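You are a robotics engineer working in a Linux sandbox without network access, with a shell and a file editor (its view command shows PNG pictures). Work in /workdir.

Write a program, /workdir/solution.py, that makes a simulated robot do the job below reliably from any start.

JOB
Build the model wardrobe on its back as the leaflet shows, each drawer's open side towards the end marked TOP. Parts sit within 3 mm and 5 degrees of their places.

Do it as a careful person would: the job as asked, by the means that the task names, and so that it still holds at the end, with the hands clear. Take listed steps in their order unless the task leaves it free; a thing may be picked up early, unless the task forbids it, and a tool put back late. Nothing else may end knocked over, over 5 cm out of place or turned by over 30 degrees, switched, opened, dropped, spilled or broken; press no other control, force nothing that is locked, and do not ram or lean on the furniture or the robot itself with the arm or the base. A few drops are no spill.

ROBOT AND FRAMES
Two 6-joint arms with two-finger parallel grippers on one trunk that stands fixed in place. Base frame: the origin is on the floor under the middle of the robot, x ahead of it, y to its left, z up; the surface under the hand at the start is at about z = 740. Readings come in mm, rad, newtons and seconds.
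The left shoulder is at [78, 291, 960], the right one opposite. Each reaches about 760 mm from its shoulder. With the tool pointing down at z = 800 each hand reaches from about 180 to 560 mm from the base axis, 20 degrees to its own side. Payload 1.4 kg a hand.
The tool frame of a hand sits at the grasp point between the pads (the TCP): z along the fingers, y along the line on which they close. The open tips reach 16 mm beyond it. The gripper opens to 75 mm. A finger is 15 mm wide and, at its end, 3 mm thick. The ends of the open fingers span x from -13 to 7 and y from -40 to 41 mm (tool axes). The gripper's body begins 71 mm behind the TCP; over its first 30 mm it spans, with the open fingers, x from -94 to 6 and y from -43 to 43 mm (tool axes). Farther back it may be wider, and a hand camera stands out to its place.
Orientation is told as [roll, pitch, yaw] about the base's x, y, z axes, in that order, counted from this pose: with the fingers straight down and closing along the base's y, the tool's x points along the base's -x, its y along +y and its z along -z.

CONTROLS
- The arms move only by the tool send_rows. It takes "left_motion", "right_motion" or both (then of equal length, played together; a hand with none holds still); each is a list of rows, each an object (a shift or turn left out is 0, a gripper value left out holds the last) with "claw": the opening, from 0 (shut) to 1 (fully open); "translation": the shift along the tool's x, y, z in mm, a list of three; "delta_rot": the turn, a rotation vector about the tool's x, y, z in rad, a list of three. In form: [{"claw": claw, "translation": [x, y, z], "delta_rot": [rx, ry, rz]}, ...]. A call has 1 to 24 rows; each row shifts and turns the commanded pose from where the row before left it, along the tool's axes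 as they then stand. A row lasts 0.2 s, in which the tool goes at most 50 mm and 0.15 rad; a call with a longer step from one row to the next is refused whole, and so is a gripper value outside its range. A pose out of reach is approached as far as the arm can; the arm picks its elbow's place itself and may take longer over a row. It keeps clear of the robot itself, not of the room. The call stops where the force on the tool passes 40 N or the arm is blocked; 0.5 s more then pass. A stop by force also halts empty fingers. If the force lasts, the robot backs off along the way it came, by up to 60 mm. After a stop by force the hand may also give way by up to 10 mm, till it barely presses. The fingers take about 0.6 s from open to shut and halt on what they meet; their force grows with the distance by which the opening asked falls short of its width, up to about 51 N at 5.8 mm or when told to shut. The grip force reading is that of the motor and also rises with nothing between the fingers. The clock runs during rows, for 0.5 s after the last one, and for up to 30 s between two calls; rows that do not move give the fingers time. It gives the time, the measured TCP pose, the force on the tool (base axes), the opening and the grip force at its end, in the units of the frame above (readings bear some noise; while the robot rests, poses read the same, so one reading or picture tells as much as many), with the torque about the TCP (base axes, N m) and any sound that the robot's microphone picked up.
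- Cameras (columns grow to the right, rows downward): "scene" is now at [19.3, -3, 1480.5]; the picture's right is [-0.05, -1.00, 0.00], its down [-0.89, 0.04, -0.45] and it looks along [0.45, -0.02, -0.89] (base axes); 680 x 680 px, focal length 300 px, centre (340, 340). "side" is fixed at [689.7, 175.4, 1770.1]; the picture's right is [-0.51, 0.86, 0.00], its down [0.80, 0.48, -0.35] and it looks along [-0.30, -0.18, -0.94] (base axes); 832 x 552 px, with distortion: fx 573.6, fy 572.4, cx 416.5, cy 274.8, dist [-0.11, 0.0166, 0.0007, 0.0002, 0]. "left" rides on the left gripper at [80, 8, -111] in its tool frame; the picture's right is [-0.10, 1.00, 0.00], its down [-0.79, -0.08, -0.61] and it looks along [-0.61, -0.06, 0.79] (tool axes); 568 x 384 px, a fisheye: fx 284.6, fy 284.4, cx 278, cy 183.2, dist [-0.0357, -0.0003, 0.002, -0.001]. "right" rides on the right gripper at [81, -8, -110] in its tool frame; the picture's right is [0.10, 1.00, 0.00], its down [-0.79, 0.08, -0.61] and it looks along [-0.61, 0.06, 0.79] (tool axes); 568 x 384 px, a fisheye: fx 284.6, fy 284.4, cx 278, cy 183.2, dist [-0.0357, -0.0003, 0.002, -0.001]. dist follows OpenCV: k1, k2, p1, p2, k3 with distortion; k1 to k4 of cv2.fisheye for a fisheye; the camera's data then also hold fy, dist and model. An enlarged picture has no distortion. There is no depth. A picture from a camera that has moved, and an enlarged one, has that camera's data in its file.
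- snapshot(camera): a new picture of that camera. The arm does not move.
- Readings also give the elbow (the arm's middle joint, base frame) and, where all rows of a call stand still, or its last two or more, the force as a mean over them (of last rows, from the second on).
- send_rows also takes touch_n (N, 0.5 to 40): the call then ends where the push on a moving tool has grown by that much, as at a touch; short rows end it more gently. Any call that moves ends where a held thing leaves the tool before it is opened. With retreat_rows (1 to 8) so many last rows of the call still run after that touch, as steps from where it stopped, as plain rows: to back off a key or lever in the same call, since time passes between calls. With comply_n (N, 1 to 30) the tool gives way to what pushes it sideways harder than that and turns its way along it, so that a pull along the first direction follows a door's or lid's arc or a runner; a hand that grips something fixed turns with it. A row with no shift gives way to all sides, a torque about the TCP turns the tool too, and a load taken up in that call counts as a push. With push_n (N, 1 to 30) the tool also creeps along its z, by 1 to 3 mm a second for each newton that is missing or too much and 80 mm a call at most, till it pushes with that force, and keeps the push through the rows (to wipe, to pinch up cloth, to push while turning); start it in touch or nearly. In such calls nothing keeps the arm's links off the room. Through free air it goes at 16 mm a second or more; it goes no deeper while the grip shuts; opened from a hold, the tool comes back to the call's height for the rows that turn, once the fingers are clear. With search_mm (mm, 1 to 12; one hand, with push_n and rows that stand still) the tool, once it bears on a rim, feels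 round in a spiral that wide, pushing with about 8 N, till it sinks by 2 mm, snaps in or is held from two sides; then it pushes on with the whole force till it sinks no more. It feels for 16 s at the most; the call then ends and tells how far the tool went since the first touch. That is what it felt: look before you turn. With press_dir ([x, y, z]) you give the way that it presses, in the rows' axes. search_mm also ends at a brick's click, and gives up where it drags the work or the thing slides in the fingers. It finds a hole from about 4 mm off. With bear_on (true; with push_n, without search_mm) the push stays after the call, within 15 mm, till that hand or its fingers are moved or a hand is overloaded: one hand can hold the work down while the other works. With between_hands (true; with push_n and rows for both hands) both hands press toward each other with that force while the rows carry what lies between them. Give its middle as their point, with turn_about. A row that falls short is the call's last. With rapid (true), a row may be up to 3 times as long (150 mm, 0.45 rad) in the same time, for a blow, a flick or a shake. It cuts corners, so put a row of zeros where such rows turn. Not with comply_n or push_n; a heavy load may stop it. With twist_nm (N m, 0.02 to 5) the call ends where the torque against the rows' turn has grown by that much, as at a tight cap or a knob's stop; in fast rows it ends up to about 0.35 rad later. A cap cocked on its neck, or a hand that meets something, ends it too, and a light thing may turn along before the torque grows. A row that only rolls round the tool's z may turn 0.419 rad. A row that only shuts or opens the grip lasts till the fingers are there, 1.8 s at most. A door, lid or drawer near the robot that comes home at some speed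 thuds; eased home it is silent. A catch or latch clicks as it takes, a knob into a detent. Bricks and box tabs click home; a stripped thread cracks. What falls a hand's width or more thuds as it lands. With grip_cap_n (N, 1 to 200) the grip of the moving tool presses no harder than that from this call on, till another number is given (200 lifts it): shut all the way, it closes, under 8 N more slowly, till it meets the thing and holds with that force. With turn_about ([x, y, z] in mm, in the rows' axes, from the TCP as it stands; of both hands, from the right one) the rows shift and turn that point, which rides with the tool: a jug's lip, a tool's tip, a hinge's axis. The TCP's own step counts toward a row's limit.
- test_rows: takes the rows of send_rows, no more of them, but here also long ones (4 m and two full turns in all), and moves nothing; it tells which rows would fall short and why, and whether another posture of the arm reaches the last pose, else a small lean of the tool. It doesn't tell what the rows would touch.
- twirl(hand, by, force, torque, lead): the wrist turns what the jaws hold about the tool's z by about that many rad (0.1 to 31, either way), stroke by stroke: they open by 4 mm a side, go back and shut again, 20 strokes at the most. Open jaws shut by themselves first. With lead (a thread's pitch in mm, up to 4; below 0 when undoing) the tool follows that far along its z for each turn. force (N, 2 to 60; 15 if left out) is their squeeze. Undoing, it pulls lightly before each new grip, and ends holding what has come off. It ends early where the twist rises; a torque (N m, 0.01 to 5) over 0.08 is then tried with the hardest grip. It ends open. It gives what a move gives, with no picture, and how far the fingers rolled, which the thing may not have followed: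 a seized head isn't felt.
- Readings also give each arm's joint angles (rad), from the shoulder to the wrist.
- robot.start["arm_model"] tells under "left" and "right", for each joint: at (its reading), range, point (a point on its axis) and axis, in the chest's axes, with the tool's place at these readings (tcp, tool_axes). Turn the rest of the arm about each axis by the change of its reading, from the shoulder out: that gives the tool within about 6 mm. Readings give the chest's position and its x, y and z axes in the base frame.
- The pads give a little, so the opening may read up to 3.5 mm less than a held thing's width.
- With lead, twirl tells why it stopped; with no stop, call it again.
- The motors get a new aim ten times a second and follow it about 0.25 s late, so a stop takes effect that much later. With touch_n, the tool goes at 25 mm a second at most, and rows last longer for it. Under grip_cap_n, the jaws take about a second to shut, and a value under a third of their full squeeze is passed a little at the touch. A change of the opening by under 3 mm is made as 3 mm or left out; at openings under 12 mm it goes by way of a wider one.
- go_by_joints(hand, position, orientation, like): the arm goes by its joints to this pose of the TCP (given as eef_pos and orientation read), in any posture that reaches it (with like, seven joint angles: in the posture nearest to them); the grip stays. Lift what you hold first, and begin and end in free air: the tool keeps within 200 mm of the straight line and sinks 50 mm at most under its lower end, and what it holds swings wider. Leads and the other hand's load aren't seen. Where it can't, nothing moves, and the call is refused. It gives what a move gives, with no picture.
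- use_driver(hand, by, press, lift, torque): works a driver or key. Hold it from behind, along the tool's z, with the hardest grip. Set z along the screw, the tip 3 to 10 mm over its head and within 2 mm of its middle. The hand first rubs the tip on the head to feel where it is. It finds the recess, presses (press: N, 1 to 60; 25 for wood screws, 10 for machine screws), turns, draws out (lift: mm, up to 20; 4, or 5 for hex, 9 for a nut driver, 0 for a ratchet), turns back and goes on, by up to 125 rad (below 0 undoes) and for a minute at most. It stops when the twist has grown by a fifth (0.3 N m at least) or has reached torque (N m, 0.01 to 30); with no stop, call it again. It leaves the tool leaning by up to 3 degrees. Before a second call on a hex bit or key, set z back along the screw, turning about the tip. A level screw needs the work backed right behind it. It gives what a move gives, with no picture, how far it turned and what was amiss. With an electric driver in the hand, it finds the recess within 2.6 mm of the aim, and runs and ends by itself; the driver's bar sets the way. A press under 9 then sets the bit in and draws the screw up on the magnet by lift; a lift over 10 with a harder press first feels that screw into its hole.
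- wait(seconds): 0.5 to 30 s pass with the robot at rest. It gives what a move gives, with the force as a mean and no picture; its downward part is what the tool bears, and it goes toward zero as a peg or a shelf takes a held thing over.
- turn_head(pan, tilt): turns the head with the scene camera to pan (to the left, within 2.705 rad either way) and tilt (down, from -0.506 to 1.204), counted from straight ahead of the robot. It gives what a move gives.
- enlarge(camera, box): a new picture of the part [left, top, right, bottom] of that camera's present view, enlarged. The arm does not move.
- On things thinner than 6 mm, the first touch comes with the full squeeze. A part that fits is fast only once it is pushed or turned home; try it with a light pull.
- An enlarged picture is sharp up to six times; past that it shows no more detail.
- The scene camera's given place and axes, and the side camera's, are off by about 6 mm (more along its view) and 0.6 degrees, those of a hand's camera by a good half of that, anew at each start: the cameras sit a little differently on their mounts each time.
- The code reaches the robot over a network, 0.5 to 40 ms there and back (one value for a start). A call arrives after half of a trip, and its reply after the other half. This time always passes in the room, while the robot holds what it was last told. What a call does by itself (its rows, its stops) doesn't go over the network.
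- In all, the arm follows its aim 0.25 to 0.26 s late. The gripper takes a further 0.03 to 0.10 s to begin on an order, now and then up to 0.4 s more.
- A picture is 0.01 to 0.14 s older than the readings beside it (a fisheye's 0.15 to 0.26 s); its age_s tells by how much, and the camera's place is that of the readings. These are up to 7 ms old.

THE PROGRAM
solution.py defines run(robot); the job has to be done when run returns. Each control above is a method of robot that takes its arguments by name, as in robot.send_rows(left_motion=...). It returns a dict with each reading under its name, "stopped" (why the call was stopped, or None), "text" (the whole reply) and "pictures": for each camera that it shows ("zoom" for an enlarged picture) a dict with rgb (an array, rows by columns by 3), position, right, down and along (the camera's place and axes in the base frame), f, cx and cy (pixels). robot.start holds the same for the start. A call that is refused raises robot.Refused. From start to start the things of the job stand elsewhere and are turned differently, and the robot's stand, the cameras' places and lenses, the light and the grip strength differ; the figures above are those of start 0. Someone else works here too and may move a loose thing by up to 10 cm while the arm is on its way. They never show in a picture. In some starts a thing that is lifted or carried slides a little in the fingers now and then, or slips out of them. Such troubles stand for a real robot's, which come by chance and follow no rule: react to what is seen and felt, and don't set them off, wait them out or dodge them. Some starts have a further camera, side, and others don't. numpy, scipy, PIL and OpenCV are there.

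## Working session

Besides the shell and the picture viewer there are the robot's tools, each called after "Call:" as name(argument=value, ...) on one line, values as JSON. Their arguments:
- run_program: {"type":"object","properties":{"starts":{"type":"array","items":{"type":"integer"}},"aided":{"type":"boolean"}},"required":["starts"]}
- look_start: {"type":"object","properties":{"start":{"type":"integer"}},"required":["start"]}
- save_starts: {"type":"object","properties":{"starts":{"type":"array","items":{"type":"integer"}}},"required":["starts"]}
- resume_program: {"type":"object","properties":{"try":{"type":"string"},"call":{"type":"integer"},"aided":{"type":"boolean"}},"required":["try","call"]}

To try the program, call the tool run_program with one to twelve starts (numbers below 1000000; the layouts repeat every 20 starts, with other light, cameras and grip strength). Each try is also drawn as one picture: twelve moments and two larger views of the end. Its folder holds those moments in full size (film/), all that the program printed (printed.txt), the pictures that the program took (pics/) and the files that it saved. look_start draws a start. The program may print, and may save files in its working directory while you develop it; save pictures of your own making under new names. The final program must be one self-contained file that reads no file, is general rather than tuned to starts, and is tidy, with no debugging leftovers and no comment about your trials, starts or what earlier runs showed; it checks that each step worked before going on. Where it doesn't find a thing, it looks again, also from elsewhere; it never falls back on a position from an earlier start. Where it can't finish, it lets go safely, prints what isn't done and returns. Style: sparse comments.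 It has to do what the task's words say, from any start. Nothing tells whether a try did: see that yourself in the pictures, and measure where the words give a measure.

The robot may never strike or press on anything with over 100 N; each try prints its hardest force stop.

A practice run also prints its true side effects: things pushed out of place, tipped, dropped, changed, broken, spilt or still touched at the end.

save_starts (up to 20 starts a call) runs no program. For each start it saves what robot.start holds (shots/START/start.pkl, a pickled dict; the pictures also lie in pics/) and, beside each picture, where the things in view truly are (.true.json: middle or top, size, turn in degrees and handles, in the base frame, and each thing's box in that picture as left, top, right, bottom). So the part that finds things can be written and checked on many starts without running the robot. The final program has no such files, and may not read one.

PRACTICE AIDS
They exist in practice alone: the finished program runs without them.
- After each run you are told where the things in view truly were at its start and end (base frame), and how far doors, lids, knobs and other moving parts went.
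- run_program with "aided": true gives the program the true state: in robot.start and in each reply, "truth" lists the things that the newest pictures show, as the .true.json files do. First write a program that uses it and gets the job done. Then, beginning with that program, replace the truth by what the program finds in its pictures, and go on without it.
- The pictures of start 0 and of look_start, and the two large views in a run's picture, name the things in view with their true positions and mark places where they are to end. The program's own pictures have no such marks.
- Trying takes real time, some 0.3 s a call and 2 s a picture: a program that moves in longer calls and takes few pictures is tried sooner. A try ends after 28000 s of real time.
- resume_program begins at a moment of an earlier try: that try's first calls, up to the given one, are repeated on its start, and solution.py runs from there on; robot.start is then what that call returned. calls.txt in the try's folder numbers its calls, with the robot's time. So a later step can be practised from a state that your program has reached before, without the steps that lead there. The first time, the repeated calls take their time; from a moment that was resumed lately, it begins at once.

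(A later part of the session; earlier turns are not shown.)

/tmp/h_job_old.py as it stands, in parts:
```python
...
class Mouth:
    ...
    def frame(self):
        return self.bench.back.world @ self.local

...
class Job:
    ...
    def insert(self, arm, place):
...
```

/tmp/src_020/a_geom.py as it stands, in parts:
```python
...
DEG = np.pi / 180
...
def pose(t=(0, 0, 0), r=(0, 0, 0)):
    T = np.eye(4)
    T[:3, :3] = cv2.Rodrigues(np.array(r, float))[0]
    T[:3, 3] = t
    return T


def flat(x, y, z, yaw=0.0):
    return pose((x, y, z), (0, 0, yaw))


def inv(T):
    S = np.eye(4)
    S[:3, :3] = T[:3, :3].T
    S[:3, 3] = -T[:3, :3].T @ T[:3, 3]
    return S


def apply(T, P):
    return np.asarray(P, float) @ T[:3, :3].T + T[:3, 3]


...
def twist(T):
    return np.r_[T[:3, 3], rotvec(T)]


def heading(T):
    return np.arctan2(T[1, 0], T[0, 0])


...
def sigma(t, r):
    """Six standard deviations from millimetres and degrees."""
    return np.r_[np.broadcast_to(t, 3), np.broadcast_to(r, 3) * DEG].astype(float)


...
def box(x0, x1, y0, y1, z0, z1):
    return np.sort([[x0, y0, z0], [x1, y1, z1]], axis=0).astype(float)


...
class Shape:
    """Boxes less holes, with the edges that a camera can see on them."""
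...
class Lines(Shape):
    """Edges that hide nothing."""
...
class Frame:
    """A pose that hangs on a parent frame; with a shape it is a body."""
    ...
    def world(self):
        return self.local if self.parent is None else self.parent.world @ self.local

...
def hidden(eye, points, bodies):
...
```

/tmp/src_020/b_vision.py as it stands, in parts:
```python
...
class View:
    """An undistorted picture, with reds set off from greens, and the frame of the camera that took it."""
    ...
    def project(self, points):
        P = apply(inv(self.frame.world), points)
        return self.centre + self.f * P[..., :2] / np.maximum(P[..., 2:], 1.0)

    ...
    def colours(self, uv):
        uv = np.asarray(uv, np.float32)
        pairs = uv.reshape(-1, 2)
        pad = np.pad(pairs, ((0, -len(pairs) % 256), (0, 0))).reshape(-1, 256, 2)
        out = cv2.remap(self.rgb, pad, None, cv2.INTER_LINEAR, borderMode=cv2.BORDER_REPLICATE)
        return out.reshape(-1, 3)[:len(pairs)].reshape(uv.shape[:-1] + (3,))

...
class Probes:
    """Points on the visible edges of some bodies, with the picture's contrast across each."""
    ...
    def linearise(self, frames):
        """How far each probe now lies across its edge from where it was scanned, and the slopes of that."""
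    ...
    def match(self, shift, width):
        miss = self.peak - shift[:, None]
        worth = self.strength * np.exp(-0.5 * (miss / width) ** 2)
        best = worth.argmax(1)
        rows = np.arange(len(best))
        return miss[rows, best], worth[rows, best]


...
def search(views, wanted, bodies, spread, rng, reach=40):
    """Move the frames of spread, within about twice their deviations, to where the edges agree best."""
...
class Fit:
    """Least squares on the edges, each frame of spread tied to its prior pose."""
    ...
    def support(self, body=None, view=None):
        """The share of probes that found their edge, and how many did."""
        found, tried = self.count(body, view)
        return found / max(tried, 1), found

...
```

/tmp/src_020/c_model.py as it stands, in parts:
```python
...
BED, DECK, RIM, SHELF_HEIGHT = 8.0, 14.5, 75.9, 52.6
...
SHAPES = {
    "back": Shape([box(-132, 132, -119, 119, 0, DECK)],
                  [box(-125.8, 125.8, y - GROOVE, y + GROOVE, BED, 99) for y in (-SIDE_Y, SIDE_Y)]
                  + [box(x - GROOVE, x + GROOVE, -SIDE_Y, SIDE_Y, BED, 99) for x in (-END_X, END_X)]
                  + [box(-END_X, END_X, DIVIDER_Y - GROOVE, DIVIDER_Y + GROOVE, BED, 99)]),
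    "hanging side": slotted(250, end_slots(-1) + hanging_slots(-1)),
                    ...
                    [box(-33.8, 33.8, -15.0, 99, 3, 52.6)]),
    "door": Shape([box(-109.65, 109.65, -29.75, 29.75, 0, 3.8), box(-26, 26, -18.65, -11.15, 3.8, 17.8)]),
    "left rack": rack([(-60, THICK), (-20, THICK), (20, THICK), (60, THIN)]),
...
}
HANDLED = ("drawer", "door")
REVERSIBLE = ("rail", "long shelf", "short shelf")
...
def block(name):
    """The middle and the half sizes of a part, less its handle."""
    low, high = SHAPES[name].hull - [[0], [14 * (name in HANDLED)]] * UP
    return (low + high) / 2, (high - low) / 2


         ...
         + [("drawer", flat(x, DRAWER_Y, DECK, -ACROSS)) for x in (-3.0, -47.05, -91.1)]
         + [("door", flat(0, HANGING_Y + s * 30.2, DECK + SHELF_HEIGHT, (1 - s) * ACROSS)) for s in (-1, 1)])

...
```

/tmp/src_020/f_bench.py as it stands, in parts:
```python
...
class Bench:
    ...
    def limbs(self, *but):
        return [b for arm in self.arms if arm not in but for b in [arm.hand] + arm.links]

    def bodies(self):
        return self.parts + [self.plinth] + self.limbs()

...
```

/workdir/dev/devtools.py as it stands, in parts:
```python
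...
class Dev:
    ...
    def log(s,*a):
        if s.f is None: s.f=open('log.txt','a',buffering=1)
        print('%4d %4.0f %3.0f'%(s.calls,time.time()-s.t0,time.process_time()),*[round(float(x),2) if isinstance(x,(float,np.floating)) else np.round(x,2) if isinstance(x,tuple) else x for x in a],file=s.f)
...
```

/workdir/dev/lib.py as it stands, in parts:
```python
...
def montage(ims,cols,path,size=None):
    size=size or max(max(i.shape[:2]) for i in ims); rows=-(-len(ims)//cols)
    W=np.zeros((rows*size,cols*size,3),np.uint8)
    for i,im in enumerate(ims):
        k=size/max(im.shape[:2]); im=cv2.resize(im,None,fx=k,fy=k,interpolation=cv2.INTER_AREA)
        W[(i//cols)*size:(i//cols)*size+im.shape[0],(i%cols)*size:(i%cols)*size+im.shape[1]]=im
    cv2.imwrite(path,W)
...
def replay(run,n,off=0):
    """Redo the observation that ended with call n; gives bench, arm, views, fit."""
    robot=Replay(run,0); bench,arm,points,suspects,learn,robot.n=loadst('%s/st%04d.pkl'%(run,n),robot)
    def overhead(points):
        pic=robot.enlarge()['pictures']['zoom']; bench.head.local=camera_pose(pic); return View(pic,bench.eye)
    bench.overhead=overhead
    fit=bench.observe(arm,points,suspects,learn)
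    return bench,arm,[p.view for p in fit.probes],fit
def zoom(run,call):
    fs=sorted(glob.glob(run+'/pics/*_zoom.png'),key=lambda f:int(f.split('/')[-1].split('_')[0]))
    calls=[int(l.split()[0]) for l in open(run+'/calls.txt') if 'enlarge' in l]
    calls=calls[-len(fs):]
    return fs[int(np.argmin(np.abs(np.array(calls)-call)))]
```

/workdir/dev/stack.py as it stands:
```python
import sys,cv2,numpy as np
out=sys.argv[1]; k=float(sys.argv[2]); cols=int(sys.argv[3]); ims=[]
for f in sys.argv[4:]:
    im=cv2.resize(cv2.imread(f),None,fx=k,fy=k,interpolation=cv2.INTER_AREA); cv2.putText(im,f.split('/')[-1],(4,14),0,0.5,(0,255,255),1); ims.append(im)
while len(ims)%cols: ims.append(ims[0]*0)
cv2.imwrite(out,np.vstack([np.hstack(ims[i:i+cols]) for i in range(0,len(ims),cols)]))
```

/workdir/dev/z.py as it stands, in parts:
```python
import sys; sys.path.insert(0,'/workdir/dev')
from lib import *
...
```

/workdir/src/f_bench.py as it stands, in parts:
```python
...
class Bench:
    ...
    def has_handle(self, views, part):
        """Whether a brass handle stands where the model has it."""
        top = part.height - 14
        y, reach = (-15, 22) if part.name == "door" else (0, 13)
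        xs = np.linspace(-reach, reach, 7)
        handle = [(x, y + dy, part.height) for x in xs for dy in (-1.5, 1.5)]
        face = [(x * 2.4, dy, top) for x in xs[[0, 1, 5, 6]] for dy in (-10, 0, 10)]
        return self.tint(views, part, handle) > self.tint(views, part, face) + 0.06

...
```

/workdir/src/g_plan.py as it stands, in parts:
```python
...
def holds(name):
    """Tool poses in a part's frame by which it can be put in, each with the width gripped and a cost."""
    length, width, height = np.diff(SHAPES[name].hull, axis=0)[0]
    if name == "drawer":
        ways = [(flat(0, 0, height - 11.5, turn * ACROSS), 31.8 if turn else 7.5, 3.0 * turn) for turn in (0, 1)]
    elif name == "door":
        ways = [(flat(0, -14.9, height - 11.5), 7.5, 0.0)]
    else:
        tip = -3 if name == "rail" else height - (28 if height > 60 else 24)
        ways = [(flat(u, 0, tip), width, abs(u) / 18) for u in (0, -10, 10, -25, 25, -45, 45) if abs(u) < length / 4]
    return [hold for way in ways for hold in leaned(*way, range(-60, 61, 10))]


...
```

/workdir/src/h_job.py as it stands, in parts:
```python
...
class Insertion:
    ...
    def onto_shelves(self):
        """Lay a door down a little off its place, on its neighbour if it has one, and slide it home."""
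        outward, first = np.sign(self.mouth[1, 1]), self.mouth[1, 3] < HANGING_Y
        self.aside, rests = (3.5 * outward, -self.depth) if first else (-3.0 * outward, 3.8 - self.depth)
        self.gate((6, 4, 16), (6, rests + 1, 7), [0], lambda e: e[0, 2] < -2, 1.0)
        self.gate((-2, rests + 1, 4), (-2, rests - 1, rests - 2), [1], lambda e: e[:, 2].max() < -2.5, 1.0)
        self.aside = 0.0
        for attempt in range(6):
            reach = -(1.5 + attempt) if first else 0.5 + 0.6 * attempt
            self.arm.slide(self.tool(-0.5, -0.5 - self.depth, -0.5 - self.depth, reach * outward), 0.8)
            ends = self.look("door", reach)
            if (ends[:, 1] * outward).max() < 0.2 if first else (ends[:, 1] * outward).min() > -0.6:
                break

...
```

View /tmp/a.png

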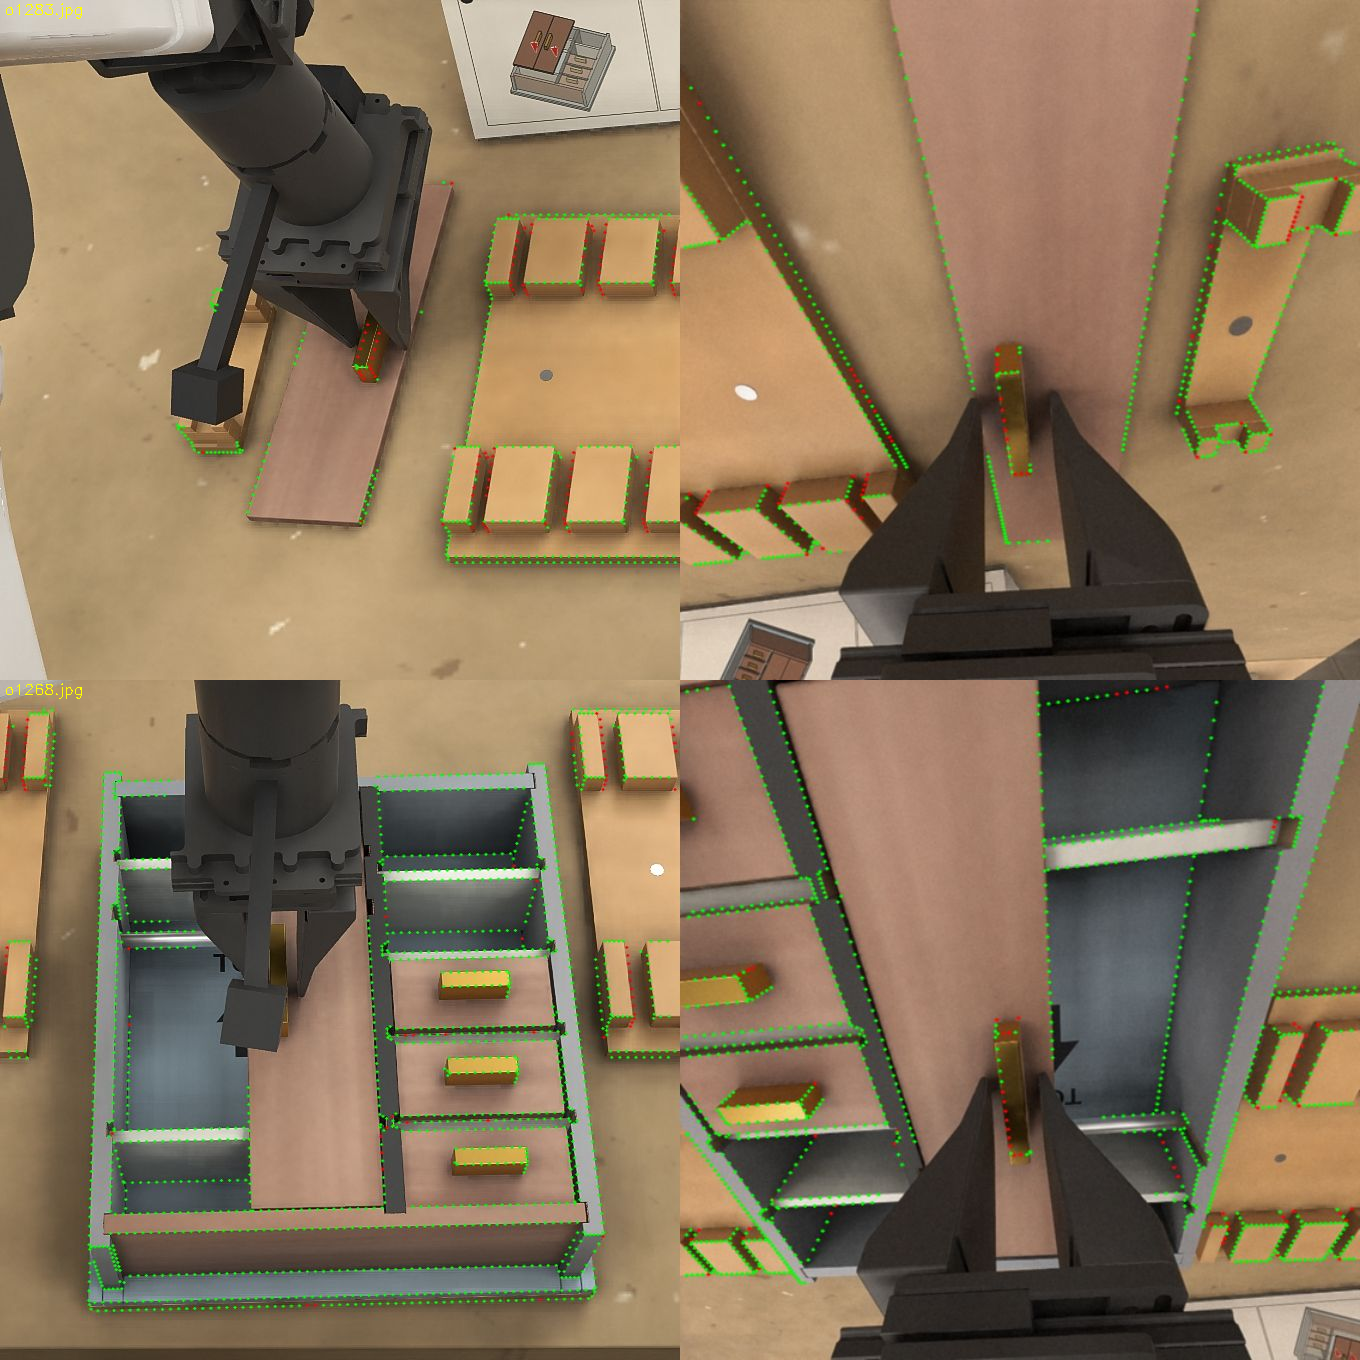

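```bash
cd /workdir; cat > dev/geo4.py <<'E'
import sys; sys.path.insert(0,'/workdir/dev')
from lib import *
def gather(run,ns):
    out=[]
    for n in ns:
        bench,arm,views,fit=replay(run,n)
        for v in views:
            out.append((View(v.picture,Frame(v.frame.world)),[Frame(b.world,shape=b.shape) for b in bench.limbs()]))
    return out,bench,arm
run='/workdir/runs/020_start4'
for ns in ((1209,1212,1215),(1277,1280,1283)):
    vs,bench,arm=gather(run,ns)
    door=min((p for p in bench.parts if p.name=='door' and p.place is None),key=lambda p:np.linalg.norm(p.world[:3,3]-arm.hand.local[:3,3]))
    W=door.world; print('door',W[:3,3],heading(W)/DEG)
    ims=[]
    # rectified strips at several heights: contrast of handle top / plate top
    for name,edges,zs in (('plate',[[(-105,s*29.75,0),(105,s*29.75,0)] for s in(-1,1)]+[[(s*109.65,-27,0),(s*109.65,27,0)] for s in(-1,1)],np.arange(0,13,1.)),
                          ('handle',[[(-25,y,0),(25,y,0)] for y in(-18.65,-11.15)]+[[(s*26,-18,0),(s*26,-12,0)] for s in(-1,1)],np.arange(12,28,1.))):
        res=[]
        for z in zs:
            f=Frame(W@pose((0,0,z)),shape=Lines(edges)); 
            views=[v for v,_ in vs]
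            sp={f:sigma((3,3,0.001),(0.001,0.001,0.5))}
            tot=0
            search(views,[f],[f]+vs[-1][1][:0],sp,np.random.default_rng(0),20)
            fit=Fit(views,[f],[f],sp); res.append((z,int(fit.support()[1]),*twist(inv(W)@f.local)[:2].round(1)))
        print(name,res)
E
OMP_NUM_THREADS=1 timeout 300 python3 dev/geo4.py | sed 's/np.float64//g; s/[()]//g' 
python3 - <<'E'
import sys; sys.path.insert(0,'/workdir/dev')
from lib import *
run='/workdir/runs/020_start4'
a=cv2.imread(zoom(run,1282)); b=cv2.imread(zoom(run,1920)); c=cv2.imread(zoom(run,1288)); d=cv2.imread(zoom(run,1220)); print(a.shape)
montage([a[440:560,220:400],b[540:680,120:260],c,d],2,'/tmp/a.png',700)
E
```

```text
door [265.38 244.79 739.98] 87.1120815580813
plate [0.0, 453, 2.2, -0.5, 1.0, 445, 2.2, -0.3, 2.0, 457, 2.0, -0.2, 3.0, 507, 1.7, -1.0, 4.0, 551, 1.4, -0.7, 5.0, 528, 1.3, -0.5, 6.0, 459, 1.1, -0.3, 7.0, 468, 0.9, -0.1, 8.0, 452, 0.7, 0.1, 9.0, 401, 0.6, 0.3, 10.0, 363, 0.5, 0.7, 11.0, 410, 0.3, 1.0, 12.0, 399, 0.0, 1.3]
handle [12.0, 105, 4.5, -0.1, 13.0, 100, 4.8, 0.1, 14.0, 104, -1.7, 0.4, 15.0, 77, -1.7, 0.5, 16.0, 57, -2.5, 0.3, 17.0, 81, -2.1, -0.4, 18.0, 82, -1.2, -0.5, 19.0, 93, 2.1, -0.5, 20.0, 102, 1.8, -0.5, 21.0, 118, 1.8, -0.6, 22.0, 105, 2.5, -0.5, 23.0, 94, 0.9, -0.5, 24.0, 83, 1.5, -0.7, 25.0, 92, 3.8, -0.8, 26.0, 85, -0.4, -0.8, 27.0, 79, 2.9, -1.0]
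door [495.5  355.02 740.02] -3.643810544907739
plate [0.0, 302, -0.0, -0.3, 1.0, 353, -0.4, -0.5, 2.0, 345, -0.9, 0.3, 3.0, 426, -1.4, 0.2, 4.0, 581, -2.0, 0.1, 5.0, 513, -2.5, -0.2, 6.0, 429, -3.0, -0.7, 7.0, 410, -5.7, -1.1, 8.0, 439, -6.2, -1.4, 9.0, 427, -6.6, -1.8, 10.0, 393, -7.1, -2.2, 11.0, 333, -7.6, -2.6, 12.0, 263, -5.6, -3.0]
handle [12.0, 81, -5.9, -0.5, 13.0, 70, 3.6, -0.7, 14.0, 61, 2.9, -0.6, 15.0, 75, 1.1, 3.3, 16.0, 85, 1.6, 2.8, 17.0, 84, 0.9, 2.6, 18.0, 62, 0.3, 0.8, 19.0, 88, -0.0, 0.8, 20.0, 102, -1.0, 0.5, 21.0, 122, -2.5, -0.0, 22.0, 131, -3.3, 0.0, 23.0, 106, -4.1, -0.0, 24.0, 78, -4.7, 0.0, 25.0, 80, -5.3, 0.2, 26.0, 85, -5.5, 0.3, 27.0, 89, -6.3, 0.4]
(680, 680, 3)
```

View /tmp/a.png

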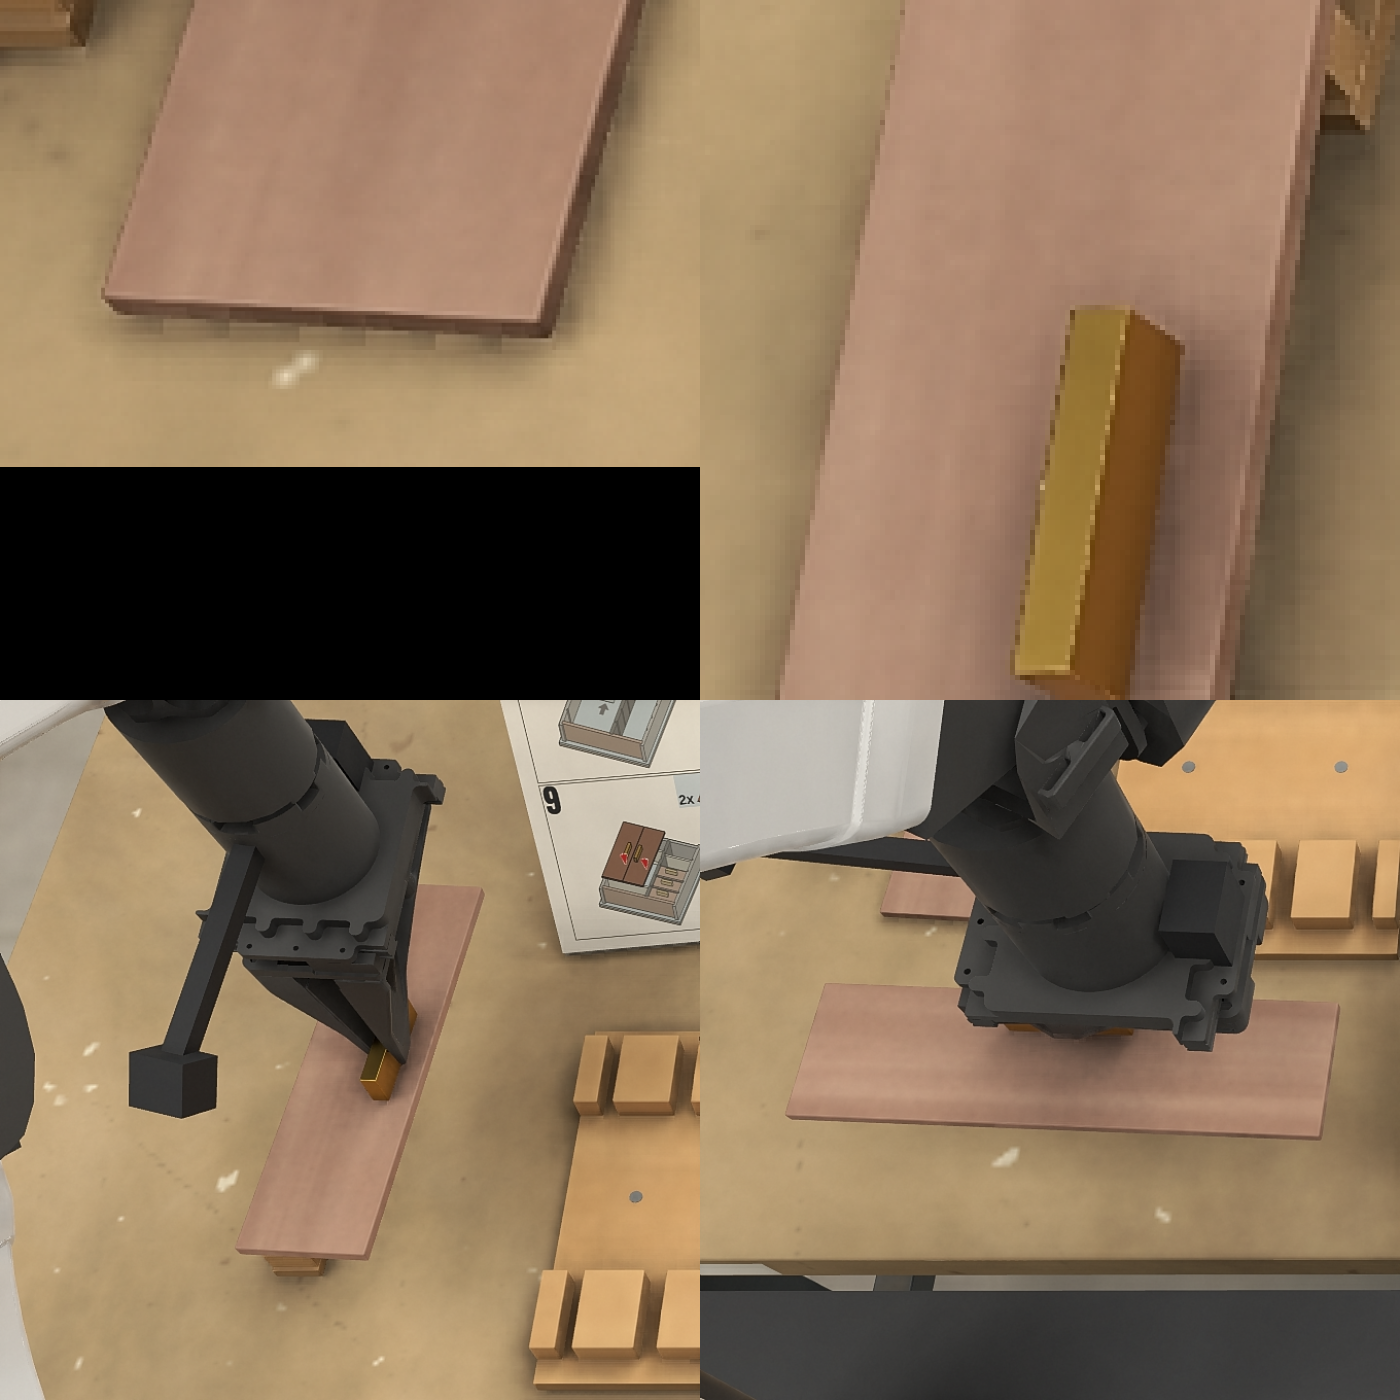

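```bash
cd /workdir; cat > dev/geo5.py <<'E'
import sys; sys.path.insert(0,'/workdir/dev')
from lib import *
def gather(run,ns):
    out=[]
    for n in ns:
        bench,arm,views,fit=replay(run,n)
        for v in views:
            out.append((View(v.picture,Frame(v.frame.world)),[Frame(b.world,shape=b.shape) for b in bench.limbs()]))
    door=min((p for p in bench.parts if p.name=='door'),key=lambda p:np.linalg.norm(p.world[:3,3]-arm.hand.local[:3,3]))
    return out,door,[Frame(p.world,shape=p.shape) for p in bench.parts if p is not door]
def shape(p):
    L,W,t,hx,y0,y1,h=p; return Shape([box(-L,L,-W,W,0,t),box(-hx,hx,y0,y1,t,h)])
def resid(vs,f,others,width):
    """per-edge mean miss"""
    out=[]
    for v,limbs in vs:
        P=Probes(v,[f],[f]+limbs+others,8)
        if len(P.local):
            sh,J=P.linearise([f]); miss,w=P.match(sh,width); out.append((P,J,miss,w))
    return out
sets=[gather('/workdir/runs/020_start4',ns) for ns in ((1209,1212,1215),(1277,1280,1283))]
logs=[l.split() for l in open('/workdir/runs/020_start3/log.txt') if 'pick door' in l][:3]
sets.append(gather('/workdir/runs/020_start3',[int(l[0]) for l in logs]))
p=np.array([109.65,29.75,4.4,26,-18.65,-11.15,21.5])
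fs=[Frame(d.world,shape=shape(p)) for _,d,_ in sets]
for (vs,d,o),f in zip(sets,fs):
    search([v for v,_ in vs],[f],[f],{f:sigma((2,1,.001),(.001,.001,.3))},np.random.default_rng(0),20)
for width in (2,2,1.5,1.5,1,1,.8,.8):
    n=7+3*len(sets); H=np.eye(n)*0.2; g=np.zeros(n)
    for k,((vs,d,o),f) in enumerate(zip(sets,fs)):
        f.shape=shape(p)
        for P,J,miss,w in resid(vs,f,o,width):
            x=P.local; A=np.zeros((len(x),n)); A[:,7+3*k:10+3*k]=J[:,[0,1,5]]
            near=lambda a,b:np.abs(a-b)<1e-2
            A[:,0]=J[:,0]*np.sign(x[:,0])*near(abs(x[:,0]),p[0]); A[:,1]=J[:,1]*np.sign(x[:,1])*near(abs(x[:,1]),p[1]); A[:,2]=J[:,2]*near(x[:,2],p[2])
            A[:,3]=J[:,0]*np.sign(x[:,0])*near(abs(x[:,0]),p[3]); A[:,4]=J[:,1]*near(x[:,1],p[4]); A[:,5]=J[:,1]*near(x[:,1],p[5]); A[:,6]=J[:,2]*near(x[:,2],p[6])
            wt=w/(0.3**2+P.crowd*0.15**2); H+=A.T@(A*wt[:,None]); g+=A.T@(wt*miss)
    s=np.linalg.solve(H,g); p=(p+s[:7]).round(3)
    for k,f in enumerate(fs): f.local=f.local@flat(s[7+3*k],s[8+3*k],0,s[9+3*k])
    print(p)
print(np.sqrt(np.diag(np.linalg.inv(H)))[:7])
for (vs,d,o),f in zip(sets,fs): print([round(float((np.abs(m)<1).mean()),2) for P,J,m,w in resid(vs,f,o,1)])
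SHAPES['door']=shape(p)
for run,ns in (('020_start4',(1264,1268,1339,1343)),):
  for n in ns:
    bench,arm,views,fit=replay('/workdir/runs/'+run,n)
    for d in bench.parts:
        if d.name=='door' and np.linalg.norm(d.world[:2,3]-bench.back.world[:2,3])<100:
            sp={d:sigma((1.5,1,3),(1,1,.3))}; search(views,[d],bench.bodies(),sp,bench.rng); f=Fit(views,[d],bench.bodies(),sp)
            print(n,f.support(),twist(inv(bench.back.world)@d.world)[:3])
E
OMP_NUM_THREADS=1 timeout 400 python3 dev/geo5.py
```

```text
[109.7   29.49   4.18  25.8  -18.49 -10.88  21.09]
[109.58  29.43   4.21  25.85 -18.49 -10.79  20.77]
[109.53  29.43   4.19  25.96 -18.49 -10.74  20.61]
[109.47  29.43   4.2   26.03 -18.51 -10.75  20.59]
[109.47  29.45   4.19  26.06 -18.52 -10.76  20.58]
[109.46  29.45   4.2   26.07 -18.52 -10.76  20.58]
[109.45  29.46   4.19  26.08 -18.54 -10.77  20.6 ]
[109.45  29.47   4.19  26.08 -18.55 -10.78  20.61]
[0.04 0.02 0.05 0.03 0.03 0.03 0.05]
[0.92, 0.65, 0.97, 0.81, 1.0, 0.8]
[0.94, 0.99, 0.9, 0.97, 0.92, 0.93]
[0.97, 0.81, 0.97, 1.0, 1.0, 0.75]
1264 (np.float64(0.9801980198019802), np.float64(99.0)) [ 0.94 12.44 70.5 ]
1268 (np.float64(0.9789473684210527), np.float64(93.0)) [ 0.51 12.58 68.64]
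1339 (np.float64(0.9917355371900827), np.float64(120.0)) [ 0.99 11.86 68.71]
1339 (np.float64(0.972972972972973), np.float64(72.0)) [ 1.05 72.75 68.63]
1343 (np.float64(0.9722222222222222), np.float64(105.0)) [ 1.05 11.88 68.71]
1343 (np.float64(0.9789473684210527), np.float64(93.0)) [-0.42 72.72 68.84]
```

```bash
cd /workdir; python3 - <<'E'
import sys; sys.path.insert(0,'/workdir/dev')
from lib import *
def shape(b): return Shape([box(-109.45,109.45,-29.47,29.47,b,4.2),box(-26.08,26.08,-18.55,-10.78,4.2,20.6)])
SHAPES['door']=shape(0)
for run in ('020_start4','020_start3'):
  ls=[l.split() for l in open('/workdir/runs/'+run+'/log.txt')]
  k=next(int(l[0]) for l in ls if l[3:5]==['PLAN','door'])
  for n in [int(l[0]) for l in ls if l[3]=='lifted' and int(l[0])>k][:4]:
    bench,arm,views,fit=replay('/workdir/runs/'+run,n); d=arm.held
    sp={d:sigma((1.5,1,3),(1,1,.3))}; search(views,[d],bench.bodies(),sp,bench.rng); Fit(views,[d],bench.bodies(),sp)
    v=views[0]; eye=apply(inv(d.world),v.frame.world[:3,3])
    for a,half,other in ((1,29.47,109),(0,109.45,28)):
        if abs(eye[a])<200: continue
        zs=np.arange(-6,9,.25); pts=np.zeros((len(zs),40,3)); pts[...,a]=np.sign(eye[a])*half; pts[...,1-a]=np.linspace(-other,other,40); pts[...,2]=zs[:,None]
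        W=apply(d.world,pts); ok=~hidden(v.frame.world[:3,3],apply(d.world,pts[24]*[1.01,1.01,1]),bench.limbs())
        if ok.sum()<10: continue
        c=v.colours(v.project(W))[:,ok]; g=np.linalg.norm(c[2:]-c[:-2],axis=2).mean(1); pk=[(float(zs[i+1]),round(float(g[i]))) for i in range(1,len(g)-1) if g[i]>=g[i-1] and g[i]>g[i+1] and g[i]>2]
        print(run,n,a,pk)
E
```

```text
020_start4 1221 1 [(-1.25, 17), (3.75, 16)]
020_start4 1221 0 [(0.0, 6), (5.5, 11)]
020_start4 1289 1 [(-0.75, 20), (4.25, 17), (6.0, 6)]
020_start4 1289 0 [(-5.5, 2), (-0.75, 13), (4.5, 21)]
020_start4 1366 0 [(-0.5, 24), (4.75, 18)]
020_start4 1733 0 [(-1.0, 24), (4.5, 19)]
020_start3 1482 1 [(-0.75, 18), (4.5, 18), (7.25, 3)]
020_start3 1482 0 [(-1.5, 6), (4.0, 9)]
020_start3 1551 0 [(-0.5, 26), (4.5, 20)]
020_start3 1622 0 [(-2.25, 23), (3.0, 20)]
020_start3 1683 0 [(-0.25, 24), (5.0, 19)]
```

```bash
cd /workdir; python3 - <<'E'
s=open('src/c_model.py').read()
s=s.replace('''Shape([box(-109.65, 109.65, -29.75, 29.75, 0, 3.8), box(-26, 26, -18.65, -11.15, 3.8, 17.8)])''','''Shape([box(-109.55, 109.55, -29.55, 29.55, 0, 5.3), box(-26.1, 26.1, -18.5, -10.8, 5.3, 21.7)])''')
s=s.replace('HANDLED = ("drawer", "door")','HANDLES = {"drawer": 14.0, "door": 16.4}')
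s=s.replace("[[0], [14 * (name in HANDLED)]]","[[0], [HANDLES.get(name, 0)]]")
s=s.replace("DECK + SHELF_HEIGHT, (1 - s)","DECK + SHELF_HEIGHT + 0.4, (1 - s)")
open('src/c_model.py','w').write(s)
for f in ('f_bench','g_plan','h_job'):
    s=open('src/%s.py'%f).read()
    s=s.replace("HANDLED","HANDLES").replace("top = part.height - 14","top = part.height - HANDLES[part.name]").replace("flat(0, -14.9, height - 11.5)","flat(0, -14.65, height - 13)").replace("3.8 - self.depth","5.4 - self.depth")
    open('src/%s.py'%f,'w').write(s)
E
awk '$1>=364 && $1<=470' runs/020_start3/log.txt | grep -v "obs" | cut -c1-150 | head -40; head -20 runs/020_start4/log.txt | cut -c1-150
```

```text
 364  453  71 CHECKPOINT [4 0]
 364  453  71 PLAN divider right 0.51 [-2.55  0.   56.87] [ 0.17  0.   -0.98] [0. 1. 0.]
 368  458  72       improve divider 1730.0 1728.0 [-0.01 -0.04  0.01 -0.05  0.    0.01]
 368  458  72 pick divider 35.09 [  0.96 253.  ] [  1.86   2.16 -65.17  -0.56  -0.57  -0.07]
 371  461  72 pick divider 0 [  0.94 246.  ] [ -0.32   0.35 -36.88  -0.2   -0.08   0.22]
 375  464  72 pick divider 0 [  0.94 215.  ] [-0.77  0.09  0.39  0.24 -0.11 -0.04]
 377  466  72 gripped 8.4
 381  471  73       improve back 1366.0 1365.0 [-0.   -0.   -0.    0.    0.    0.01]
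 381  471  73       improve divider 1366.0 1368.0 [-0.04  0.02  0.03 -0.01 -0.02  0.01]
 381  471  73 lifted [  0.9 233. ] [ 0.56 -0.09 -0.16 -0.22 -0.17  0.21]
 384  476  74       improve divider 1806.0 1775.0 [-0.06  0.06 -0.   -0.02 -0.03 -0.03]
 384  476  74 hover [ 5.46  3.63 16.65  4.85  2.84 33.29]
 387  480  75       improve divider 1718.0 1709.0 [-0.01  0.04 -0.04 -0.05 -0.01  0.01]
 387  480  75 line up [ 7  6 21] [ 5.82  2.42  7.1   5.45  0.9  22.41] [ 0.12 -0.43 -0.03 -0.57] [ 1.   0.6 -1.3]
 394  486  75       improve divider 1668.0 1686.0 [-0.1   0.04  0.08  0.   -0.05 -0.  ]
 394  486  75 line up [ 6 -6  9] [ 5.74 -0.61 -7.08  5.46 -1.29  7.53] [-0.05 -0.45 -0.24 -0.11] [ 0.2 -0.2 -1.8]
 402  492  76 line up [ 6 -6  9] [ 7.13 -0.7  -6.7   6.75  0.21  9.53] [ 0.09 -0.68 -0.12 -0.08] [-0.3 -0.5 -1.2]
 411  499  76 line up [ 6 -6  9] [ 7.54  0.48 -5.59  7.14  0.64  9.86] [-0.01 -0.62 -0.14 -0.2 ] [-0.4 -0.2 -2. ]
 414  503  77       improve divider 1642.0 1630.0 [-0.03 -0.03  0.01  0.03 -0.02 -0.01]
 414  503  77 work in [-1. -6.  9.] [0. 0.] [ 2.57 -2.36 -6.91  1.95 -1.36  8.13] [-0.36 -0.51 -0.25 -0.33] [-1.2 -0.5 -0.9]
 417  507  77 work in [-1. -6.  9.] [1.8 0. ] [ 2.59 -0.99 -7.1   1.94 -0.36  9.38] [-0.38 -0.54 -0.33 -0.14] [-1.1 -1.3 -0.6]
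 420  512  77 work in [-1. -6.  9.] [2.7 0. ] [ 2.6  -0.07 -6.88  1.89 -1.34  9.92] [-0.38 -0.62 -0.31 -0.26] [-0.3  0.2 -2. ]
 423  518  78       improve divider 1694.0 1684.0 [ 0.03 -0.    0.07 -0.    0.03  0.02]
 423  518  78 work in [-1. -6.  9.] [-3.6  0. ] [ 3.05 -1.24 -6.89  1.77  0.93 11.77] [-0.24  0.    0.26 -0.56] [-1.2 -0.6 -0.5]
 430  524  79       improve divider 1610.0 1592.0 [-0.03 -0.03  0.05  0.03 -0.01  0.01]
 430  524  79 line up [ 6 -6  9] [ 5.94  2.28 -5.94  5.45  1.1   9.65] [-0.06 -0.42 -0.11  0.  ] [ 0.5 -0.6 -0.2]
 439  531  79       improve divider 1662.0 1698.0 [-0.   -0.01  0.05  0.03  0.01 -0.01]
 439  531  79 line up [ 6 -6  9] [ 7.11 -0.46 -6.07  6.66  0.07  9.28] [-0.15 -0.59 -0.22 -0.36] [-0.2  0.3 -1.3]
 442  535  80       improve divider 1681.0 1675.0 [ 0.08 -0.03 -0.06  0.03  0.04 -0.02]
 442  535  80 work in [-1. -6.  9.] [0. 0.] [ 2.72 -3.69 -7.5   1.86 -2.6   8.1 ] [-0.49 -0.58 -0.17 -0.53] [-1.9 -0.1 -1.6]
 445  541  80 work in [-1. -6.  9.] [1.8 0. ] [ 2.89 -2.75 -6.8   1.96 -1.87 10.42] [-0.42 -0.54 -0.15 -0.57] [ 0.6  1.2 -1.6]
 448  545  81       improve divider 1671.0 1681.0 [-0.02 -0.    0.    0.01 -0.01 -0.01]
 448  545  81 work in [-1. -6.  9.] [2.7 0. ] [ 2.62 -0.53 -6.66  1.7  -0.95  9.22] [-0.49 -0.53 -0.13 -0.73] [ 0.8  1.3 -1. ]
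 451  549  81       improve divider 1680.0 1654.0 [-0.02 -0.01  0.02  0.01 -0.01  0.01]
 451  549  81 work in [-1. -6.  9.] [3.6 0. ] [ 2.71 -0.08 -6.9   1.8  -0.9   9.24] [-0.56  0.   -0.24 -0.52] [-0.8  0.  -1. ]
 461  557  82       improve divider 1613.0 1638.0 [ 0.05 -0.02 -0.    0.03  0.03 -0.03]
 461  557  82 line up [ 6 -6  9] [ 3.47  1.88 -7.12  2.91  0.64  8.02] [-0.02 -0.44  0.02 -0.61] [-0.4  0.1 -1.4]
 470  563  82 line up [ 6 -6  9] [ 2.96 -0.4  -7.05  2.54  0.05  7.64] [-0.13  1.22 -0.18 -0.64] [-0.2 -0.5 -1.6]
   0    0   1 CHECKPOINT [0 0]
  10   11   2 discover left rack None [  0.   0. 740.] 0.0
  10   12   3 discover right rack 0.96 [ 476.62 -244.74  753.94] 0.02
  10   14   5 discover back 0.97 [435.54 -30.35 753.5 ] 2.51
  10   17   7 discover stand 0.76 [471.05 416.29 740.22] 0.02
  10   22  10 discover door 0.92 [266.23 246.88 739.97] 86.95
  10   26  13 discover door 0.95 [493.92 355.64 740.3 ] -3.18
  10   32  16 discover drawer 1.0 [ 448.26 -536.48  740.16] 41.08
  10   32  16 facing 1 0.45
  10   39  20 discover drawer 0.97 [ 336.17 -356.03  740.31] 169.56
  10   39  20 facing -1 0.66
  10   39  20 facing -1 0.67
  10   45  24 discover drawer 0.92 [ 557.84 -390.8   739.47] 141.98
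  12   55  24 discover left rack None [  0.   0. 740.] 0.0
  14   57  24 discover left rack None [  0.   0. 740.] 0.0
  16   60  25 discover left rack None [  0.   0. 740.] 0.0
  18   63  25 discover left rack None [  0.   0. 740.] 0.0
  21   68  26 discover left rack None [  0.   0. 740.] 0.0
  23   70  26 discover left rack None [  0.   0. 740.] 0.0
  25   73  26 discover left rack None [  0.   0. 740.] 0.0
```

```bash
cd /workdir; awk '$1>=470 && $1<=753' runs/020_start3/log.txt | grep -v "obs\|improve" | cut -c14-130 | sed 's/  */ /g' | head -70; python3 dev/stack.py /tmp/a.png 1 1 runs/020_start3/o0451.jpg
```

```text
 line up [ 6 -6 9] [ 2.96 -0.4 -7.05 2.54 0.05 7.64] [-0.13 1.22 -0.18 -0.64] [-0.2 -0.5 -1.6]
 line up [ 6 -6 9] [ 5.7 2.08 -7.23 5.18 0.3 8.75] [-0.04 -0.47 -0.1 -0.54] [-0.2 0.1 -0.9]
 line up [ 6 -6 9] [ 5.16 -1.51 -7.42 4.55 0.19 7.74] [-0.12 0.01 -0.02 -0.63] [ 0.1 -0.3 -1. ]
 work in [-1. -6. 9.] [0. 0.] [ 2.79 -2.96 -7.16 1.77 -1.46 8.44] [-0.46 -0.52 0.01 -0.68] [-1.4 -0.6 -1. ]
 work in [-1. -6. 9.] [1.8 0. ] [ 2.72 -2.28 -6.92 1.73 -2.09 9.28] [-0.57 -0.58 -0.17 -0.64] [ 0.2 0.6 -0.9]
 work in [-1. -6. 9.] [2.7 0. ] [ 2.81 -1.83 -6.77 1.8 -1.99 9.45] [-0.58 0.01 -0.16 -0.71] [ 0.7 0.2 -0.4]
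 work in [-1. -6. 9.] [3.6 0. ] [ 2.63 0.89 -5.84 1.7 -1.52 9.92] [-0.56 -0.48 -0.2 -0.64] [ 0.5 1.2 -1.4]
 line up [ 6 -6 9] [ 2.73 1.65 -6.1 2.29 0.68 7.92] [-0.14 -0.67 -0.13 -0.56] [ 0.7 -0.4 -1.5]
 line up [ 6 -6 9] [ 4.64 1.06 -5.98 4.22 0.73 8.38] [-0.14 -0.64 -0.19 -0.73] [ 0.2 -0.3 -0.7]
 line up [ 6 -6 9] [ 5.56 -0.77 -5.85 5.15 -1.55 8.63] [-0.15 -0.75 -0.21 -0.66] [ 0.5 0. -0.2]
 line up [ 6 -6 9] [ 5.53 -0.95 -5.93 5.1 -0.98 8.37] [-0.2 -0.52 -0.22 -0.68] [ 0.1 0.5 -0.2]
 work in [-1. -6. 9.] [0. 0.] [ 2.62 -3.36 -6.45 1.7 -2.79 8.08] [-0.63 -0.57 -0.18 -0.65] [-1.4 -0.9 -1. ]
 work in [-1. -6. 9.] [1.8 0. ] [ 2.8 -2.73 -7.05 1.82 -2.18 9.08] [-0.55 -0.41 -0.15 -0.68] [-1.7 0.1 -0.8]
 work in [-1. -6. 9.] [2.7 0. ] [ 2.81 -0.54 -7.66 1.84 -1.74 9.03] [-0.63 -0.51 -0.29 -0.68] [ 1.2 0.3 -1. ]
 work in [-1. -6. 9.] [3.6 0. ] [ 2.73 0.75 -7.12 1.78 -1.58 9.2 ] [-0.63 -0.46 -0.28 -0.58] [-0.1 0.5 -0.8]
 TROUBLE the divider doesn't go in
 CHECKPOINT [4 1]
 built 1.00/109 0.99/131 1.00/125 0.99/198
 CHECKPOINT [4 0]
 hover [ 2.61 4.1 26.81 2.29 1.52 39.33]
 line up [ 7 6 21] [ 7.09 0.21 3.87 6.34 -0.3 20.26] [-0.15 0.02 0.01 -0.39] [ 0.9 -0.6 -1.9]
 line up [ 6 -6 9] [ 6.53 1.19 -6.21 6.1 -0.31 9.68] [-0.08 -0.43 -0.22 -0.31] [-0.7 -0.1 -1.4]
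 line up [ 6 -6 9] [ 5.65 0.15 -6.1 5.23 -0.98 9.26] [-0.15 -0.47 -0.27 -0.16] [ 1.1 1.1 -1.2]
 work in [-1. -6. 9.] [0. 0.] [ 2.58 -2.32 -6.28 2.19 -1.69 8.74] [-0.15 -0.72 -0.27 -0.26] [-0.9 -0.6 -1.6]
 work in [-1. -6. 9.] [1.8 0. ] [ 2.65 -0.92 -6.61 1.65 0.12 9.17] [-0.66 -0.65 -0.22 -0.74] [-1.9 -0.9 -1.9]
 work in [-1. -6. 9.] [2.7 0. ] [ 2.66 -0.78 -7.37 1.59 -0.16 9.03] [-0.66 -0.45 -0.19 -0.67] [-2. -0.4 -0.9]
 work in [-1. -6. 9.] [3.6 0. ] [ 2.64 1.32 -9.51 2.13 -0.23 7.17] [-0.08 -0.59 -0.19 -0.61] [ 1. 1.4 -1.2]
 line up [ 6 -6 9] [ 4.16 1.28 -6.72 3.92 -0.43 6.28] [-0.03 -0.73 -0.18 -0.66] [-0.2 0.3 -0.3]
 line up [ 6 -6 9] [ 6.49 2.16 -5.98 6.06 1.15 8.42] [-0.14 -0.28 -0.17 -0.75] [-0.3 0.4 -2.2]
 line up [ 6 -6 9] [ 6.9 0.16 -6.09 6.66 0. 7.98] [-0.02 -0.42 -0.21 -0.77] [ 0.5 0.6 -0.7]
 work in [-1. -6. 9.] [0. 0.] [ 2.73 -3.65 -5.36 1.79 -2.6 9.2 ] [-0.51 0.01 -0.03 -0.68] [-1.4 -0.8 -0.5]
 work in [-1. -6. 9.] [1.8 0. ] [ 2.86 -0.39 -8.35 1.71 -0.31 8.31] [-0.53 -0.38 0. -0.65] [-1.4 0.6 -1.3]
 work in [-1. -6. 9.] [2.7 0. ] [ 2.74 0.47 -8.62 1.67 -0.44 8.11] [-0.66 -0.41 -0.22 -0.67] [-0.4 0.4 -1.1]
 work in [-1. -6. 9.] [-3.6 0. ] [ 2.82 -1.47 -7.24 1.58 0.8 10.21] [-0.58 -0.35 -0.02 -0.56] [-0.4 0.2 -1.2]
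 line up [ 6 -6 9] [ 6.15 0.96 -8.27 5.59 1.09 8.22] [-0.09 0.73 -0.13 0.03] [ 1.5 0.6 -1.8]
 line up [ 6 -6 9] [ 5.28 1.3 -6.77 4.99 0.54 8.82] [-0.05 -0.68 -0.31 -0.3 ] [-0.1 -0.5 -0.7]
 line up [ 6 -6 9] [ 6.02 0.5 -6.62 5.59 -0.18 9.01] [-0.16 -0.67 -0.26 -0.31] [ 0.6 0.5 -0.3]
 work in [-1. -6. 9.] [0. 0.] [ 2.6 -0.96 -6.62 1.68 -0.84 8.8 ] [-0.64 -0.67 -0.25 -0.4 ] [-0.2 -0.5 -1. ]
 work in [-1. -6. 9.] [1.8 0. ] [ 2.66 -1. -6.34 1.64 -0.8 9.74] [-0.72 -0.65 -0.28 -0.34] [-1.3 0.8 0. ]
 work in [-1. -6. 9.] [2.7 0. ] [ 2.64 -0.21 -6.88 1.66 -1.89 9.42] [-0.69 -0.68 -0.3 -0.31] [ 0.1 1.1 -0.8]
 work in [-1. -6. 9.] [-3.6 0. ] [ 2.71 -1.54 -7.7 1.57 1.04 9.25] [-0.67 0.27 -0.17 -0.6 ] [-1.5 -1.1 -1.1]
 line up [ 6 -6 9] [ 5.7 1.64 -5.38 5.18 0.86 10.14] [-0.12 -0.03 -0.14 -0.15] [ 0.9 0.1 -2. ]
 line up [ 6 -6 9] [ 5.98 0.71 -6.55 5.69 0.29 8.2 ] [ 0.02 -0.41 -0.18 -0.23] [ 0.6 1.2 -0.5]
 line up [ 6 -6 9] [ 6.37 -0.38 -6.26 6.19 0.03 7.92] [-0.08 -0.42 -0.35 -0.24] [ 0.7 0.4 -1.2]
 work in [-1. -6. 9.] [0. 0.] [ 2.66 -2.71 -7.1 1.95 -1.7 7.85] [-0.41 -0.4 -0.19 -0.6 ] [-1.3 -1.4 -1.6]
 work in [-1. -6. 9.] [1.8 0. ] [ 2.75 -0.99 -8.24 1.69 -1.19 8.16] [-0.68 -0.43 -0.22 -0.69] [-0.7 -0.7 -0.7]
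 work in [-1. -6. 9.] [2.7 0. ] [ 2.84 0.5 -8.87 1.72 -1.04 7.79] [-0.64 -0.25 -0.15 -0.69] [ 0. 0.8 -0.7]
 work in [-1. -6. 9.] [-3.6 0. ] [ 2.76 -0.23 -8.49 1.7 0.71 8.23] [-0.64 -0.36 -0.2 -0.61] [-2.1 -1.5 -0.6]
 TROUBLE the divider doesn't go in
 CHECKPOINT [4 1]
 built 1.00/105 1.00/132 1.00/127 0.99/200
 CHECKPOINT [4 0]
 hover [ 4.45 1.67 22.31 4.19 -1.32 36.02]
 line up [ 7 6 21] [ 7.57 0.98 5.42 7.18 -0.29 20.46] [-0.13 -0.45 -0.24 -0.25] [-1. 0.3 -1.9]
 line up [ 6 -6 9] [ 3.89 -1.37 -6.75 3.39 -2.51 8.79] [-0.08 -0.85 -0.11 -0.24] [ 0.7 -0.3 -0.8]
 line up [ 6 -6 9] [ 5.95 -0.85 -7.45 5.44 -0.41 9.61] [-0.17 -0.43 -0.31 -0.21] [1.7 1.2 0.3]
 line up [ 6 -6 9] [ 5.9 -0.87 -7.44 5.44 -0.4 9.61] [-0.12 -0.4 -0.31 -0.21] [-0.2 0.4 -1. ]
 line up [ 6 -6 9] [ 5.96 -0.75 -7.37 5.39 -0.6 9.58] [-0.22 -0.39 -0.29 -0.22] [ 0.3 0.3 -1.1]
 work in [-1. -6. 9.] [0. 0.] [ 2.65 -1.59 -6.69 1.69 -1.17 9.36] [-0.71 -0.45 -0.32 -0.27] [-2. -0.2 -0.8]
 work in [-1. -6. 9.] [1.8 0. ] [ 2.64 -0.25 -7.36 1.57 -1.18 8.95] [-0.7 -0.5 -0.23 -0.5 ] [ 0.7 1.1 -0.1]
 work in [-1. -6. 9.] [2.7 0. ] [ 2.67 0.13 -7.06 1.61 -1.5 9.75] [-0.67 -0.41 -0.24 -0.67] [-1.9 -0.5 -1.2]
 work in [-1. -6. 9.] [-3.6 0. ] [ 2.73 -1.38 -6.13 1.49 0.67 10.81] [-0.69 0.77 -0.08 -0.58] [-3.1 -0.8 -0.7]
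 line up [ 6 -6 9] [ 5.69 3.5 -7.16 5.16 0.56 8.07] [-0.26 -0.67 -0.27 -0.57] [ 1.4 0.3 -0.8]
 line up [ 6 -6 9] [ 7.17 -0.06 -5.55 6.74 -1.43 9.1 ] [-0.19 -0.37 -0.24 -0.11] [ 0.3 0.2 -1.6]
 work in [-1. -6. 9.] [0. 0.] [ 2.62 -3.1 -6.77 1.64 -2.97 8.37] [-0.7 -0.42 -0.23 -0.51] [-0.9 0.1 -1.1]
 work in [-1. -6. 9.] [1.8 0. ] [ 2.72 -0.17 -7.39 1.6 -0.42 9.78] [-0.7 -0.44 -0.24 -0.64] [ 0.1 1.2 -0.6]
 work in [-1. -6. 9.] [-2.7 0. ] [ 2.71 0.16 -7.43 1.54 0.05 10.57] [-0.7 -0.62 -0.25 -0.47] [-2.1 -1.3 -0.3]
 work in [-1. -6. 9.] [3.6 0. ] [-0.03 1.55 -7.79 -0.5 -1.18 7.63] [-0.14 -0.33 -0.22 -0.7 ] [ 0.9 1. -1.6]
 line up [-2. -6. 5.] [-0.27 1.18 -6.09 -1.07 -0.06 6.64] [-0.55 -0.3 -0.11 -0.63] [-0.1 0.2 -0.8]
 work in [-2. -8. -5.] [0. 0.] [-0.14 1.37 -8.26 -0.72 -0.36 -2.32] [-0.6 -0.29 -0.11 -0.69] [ 2. -0.2 -0.8]
```

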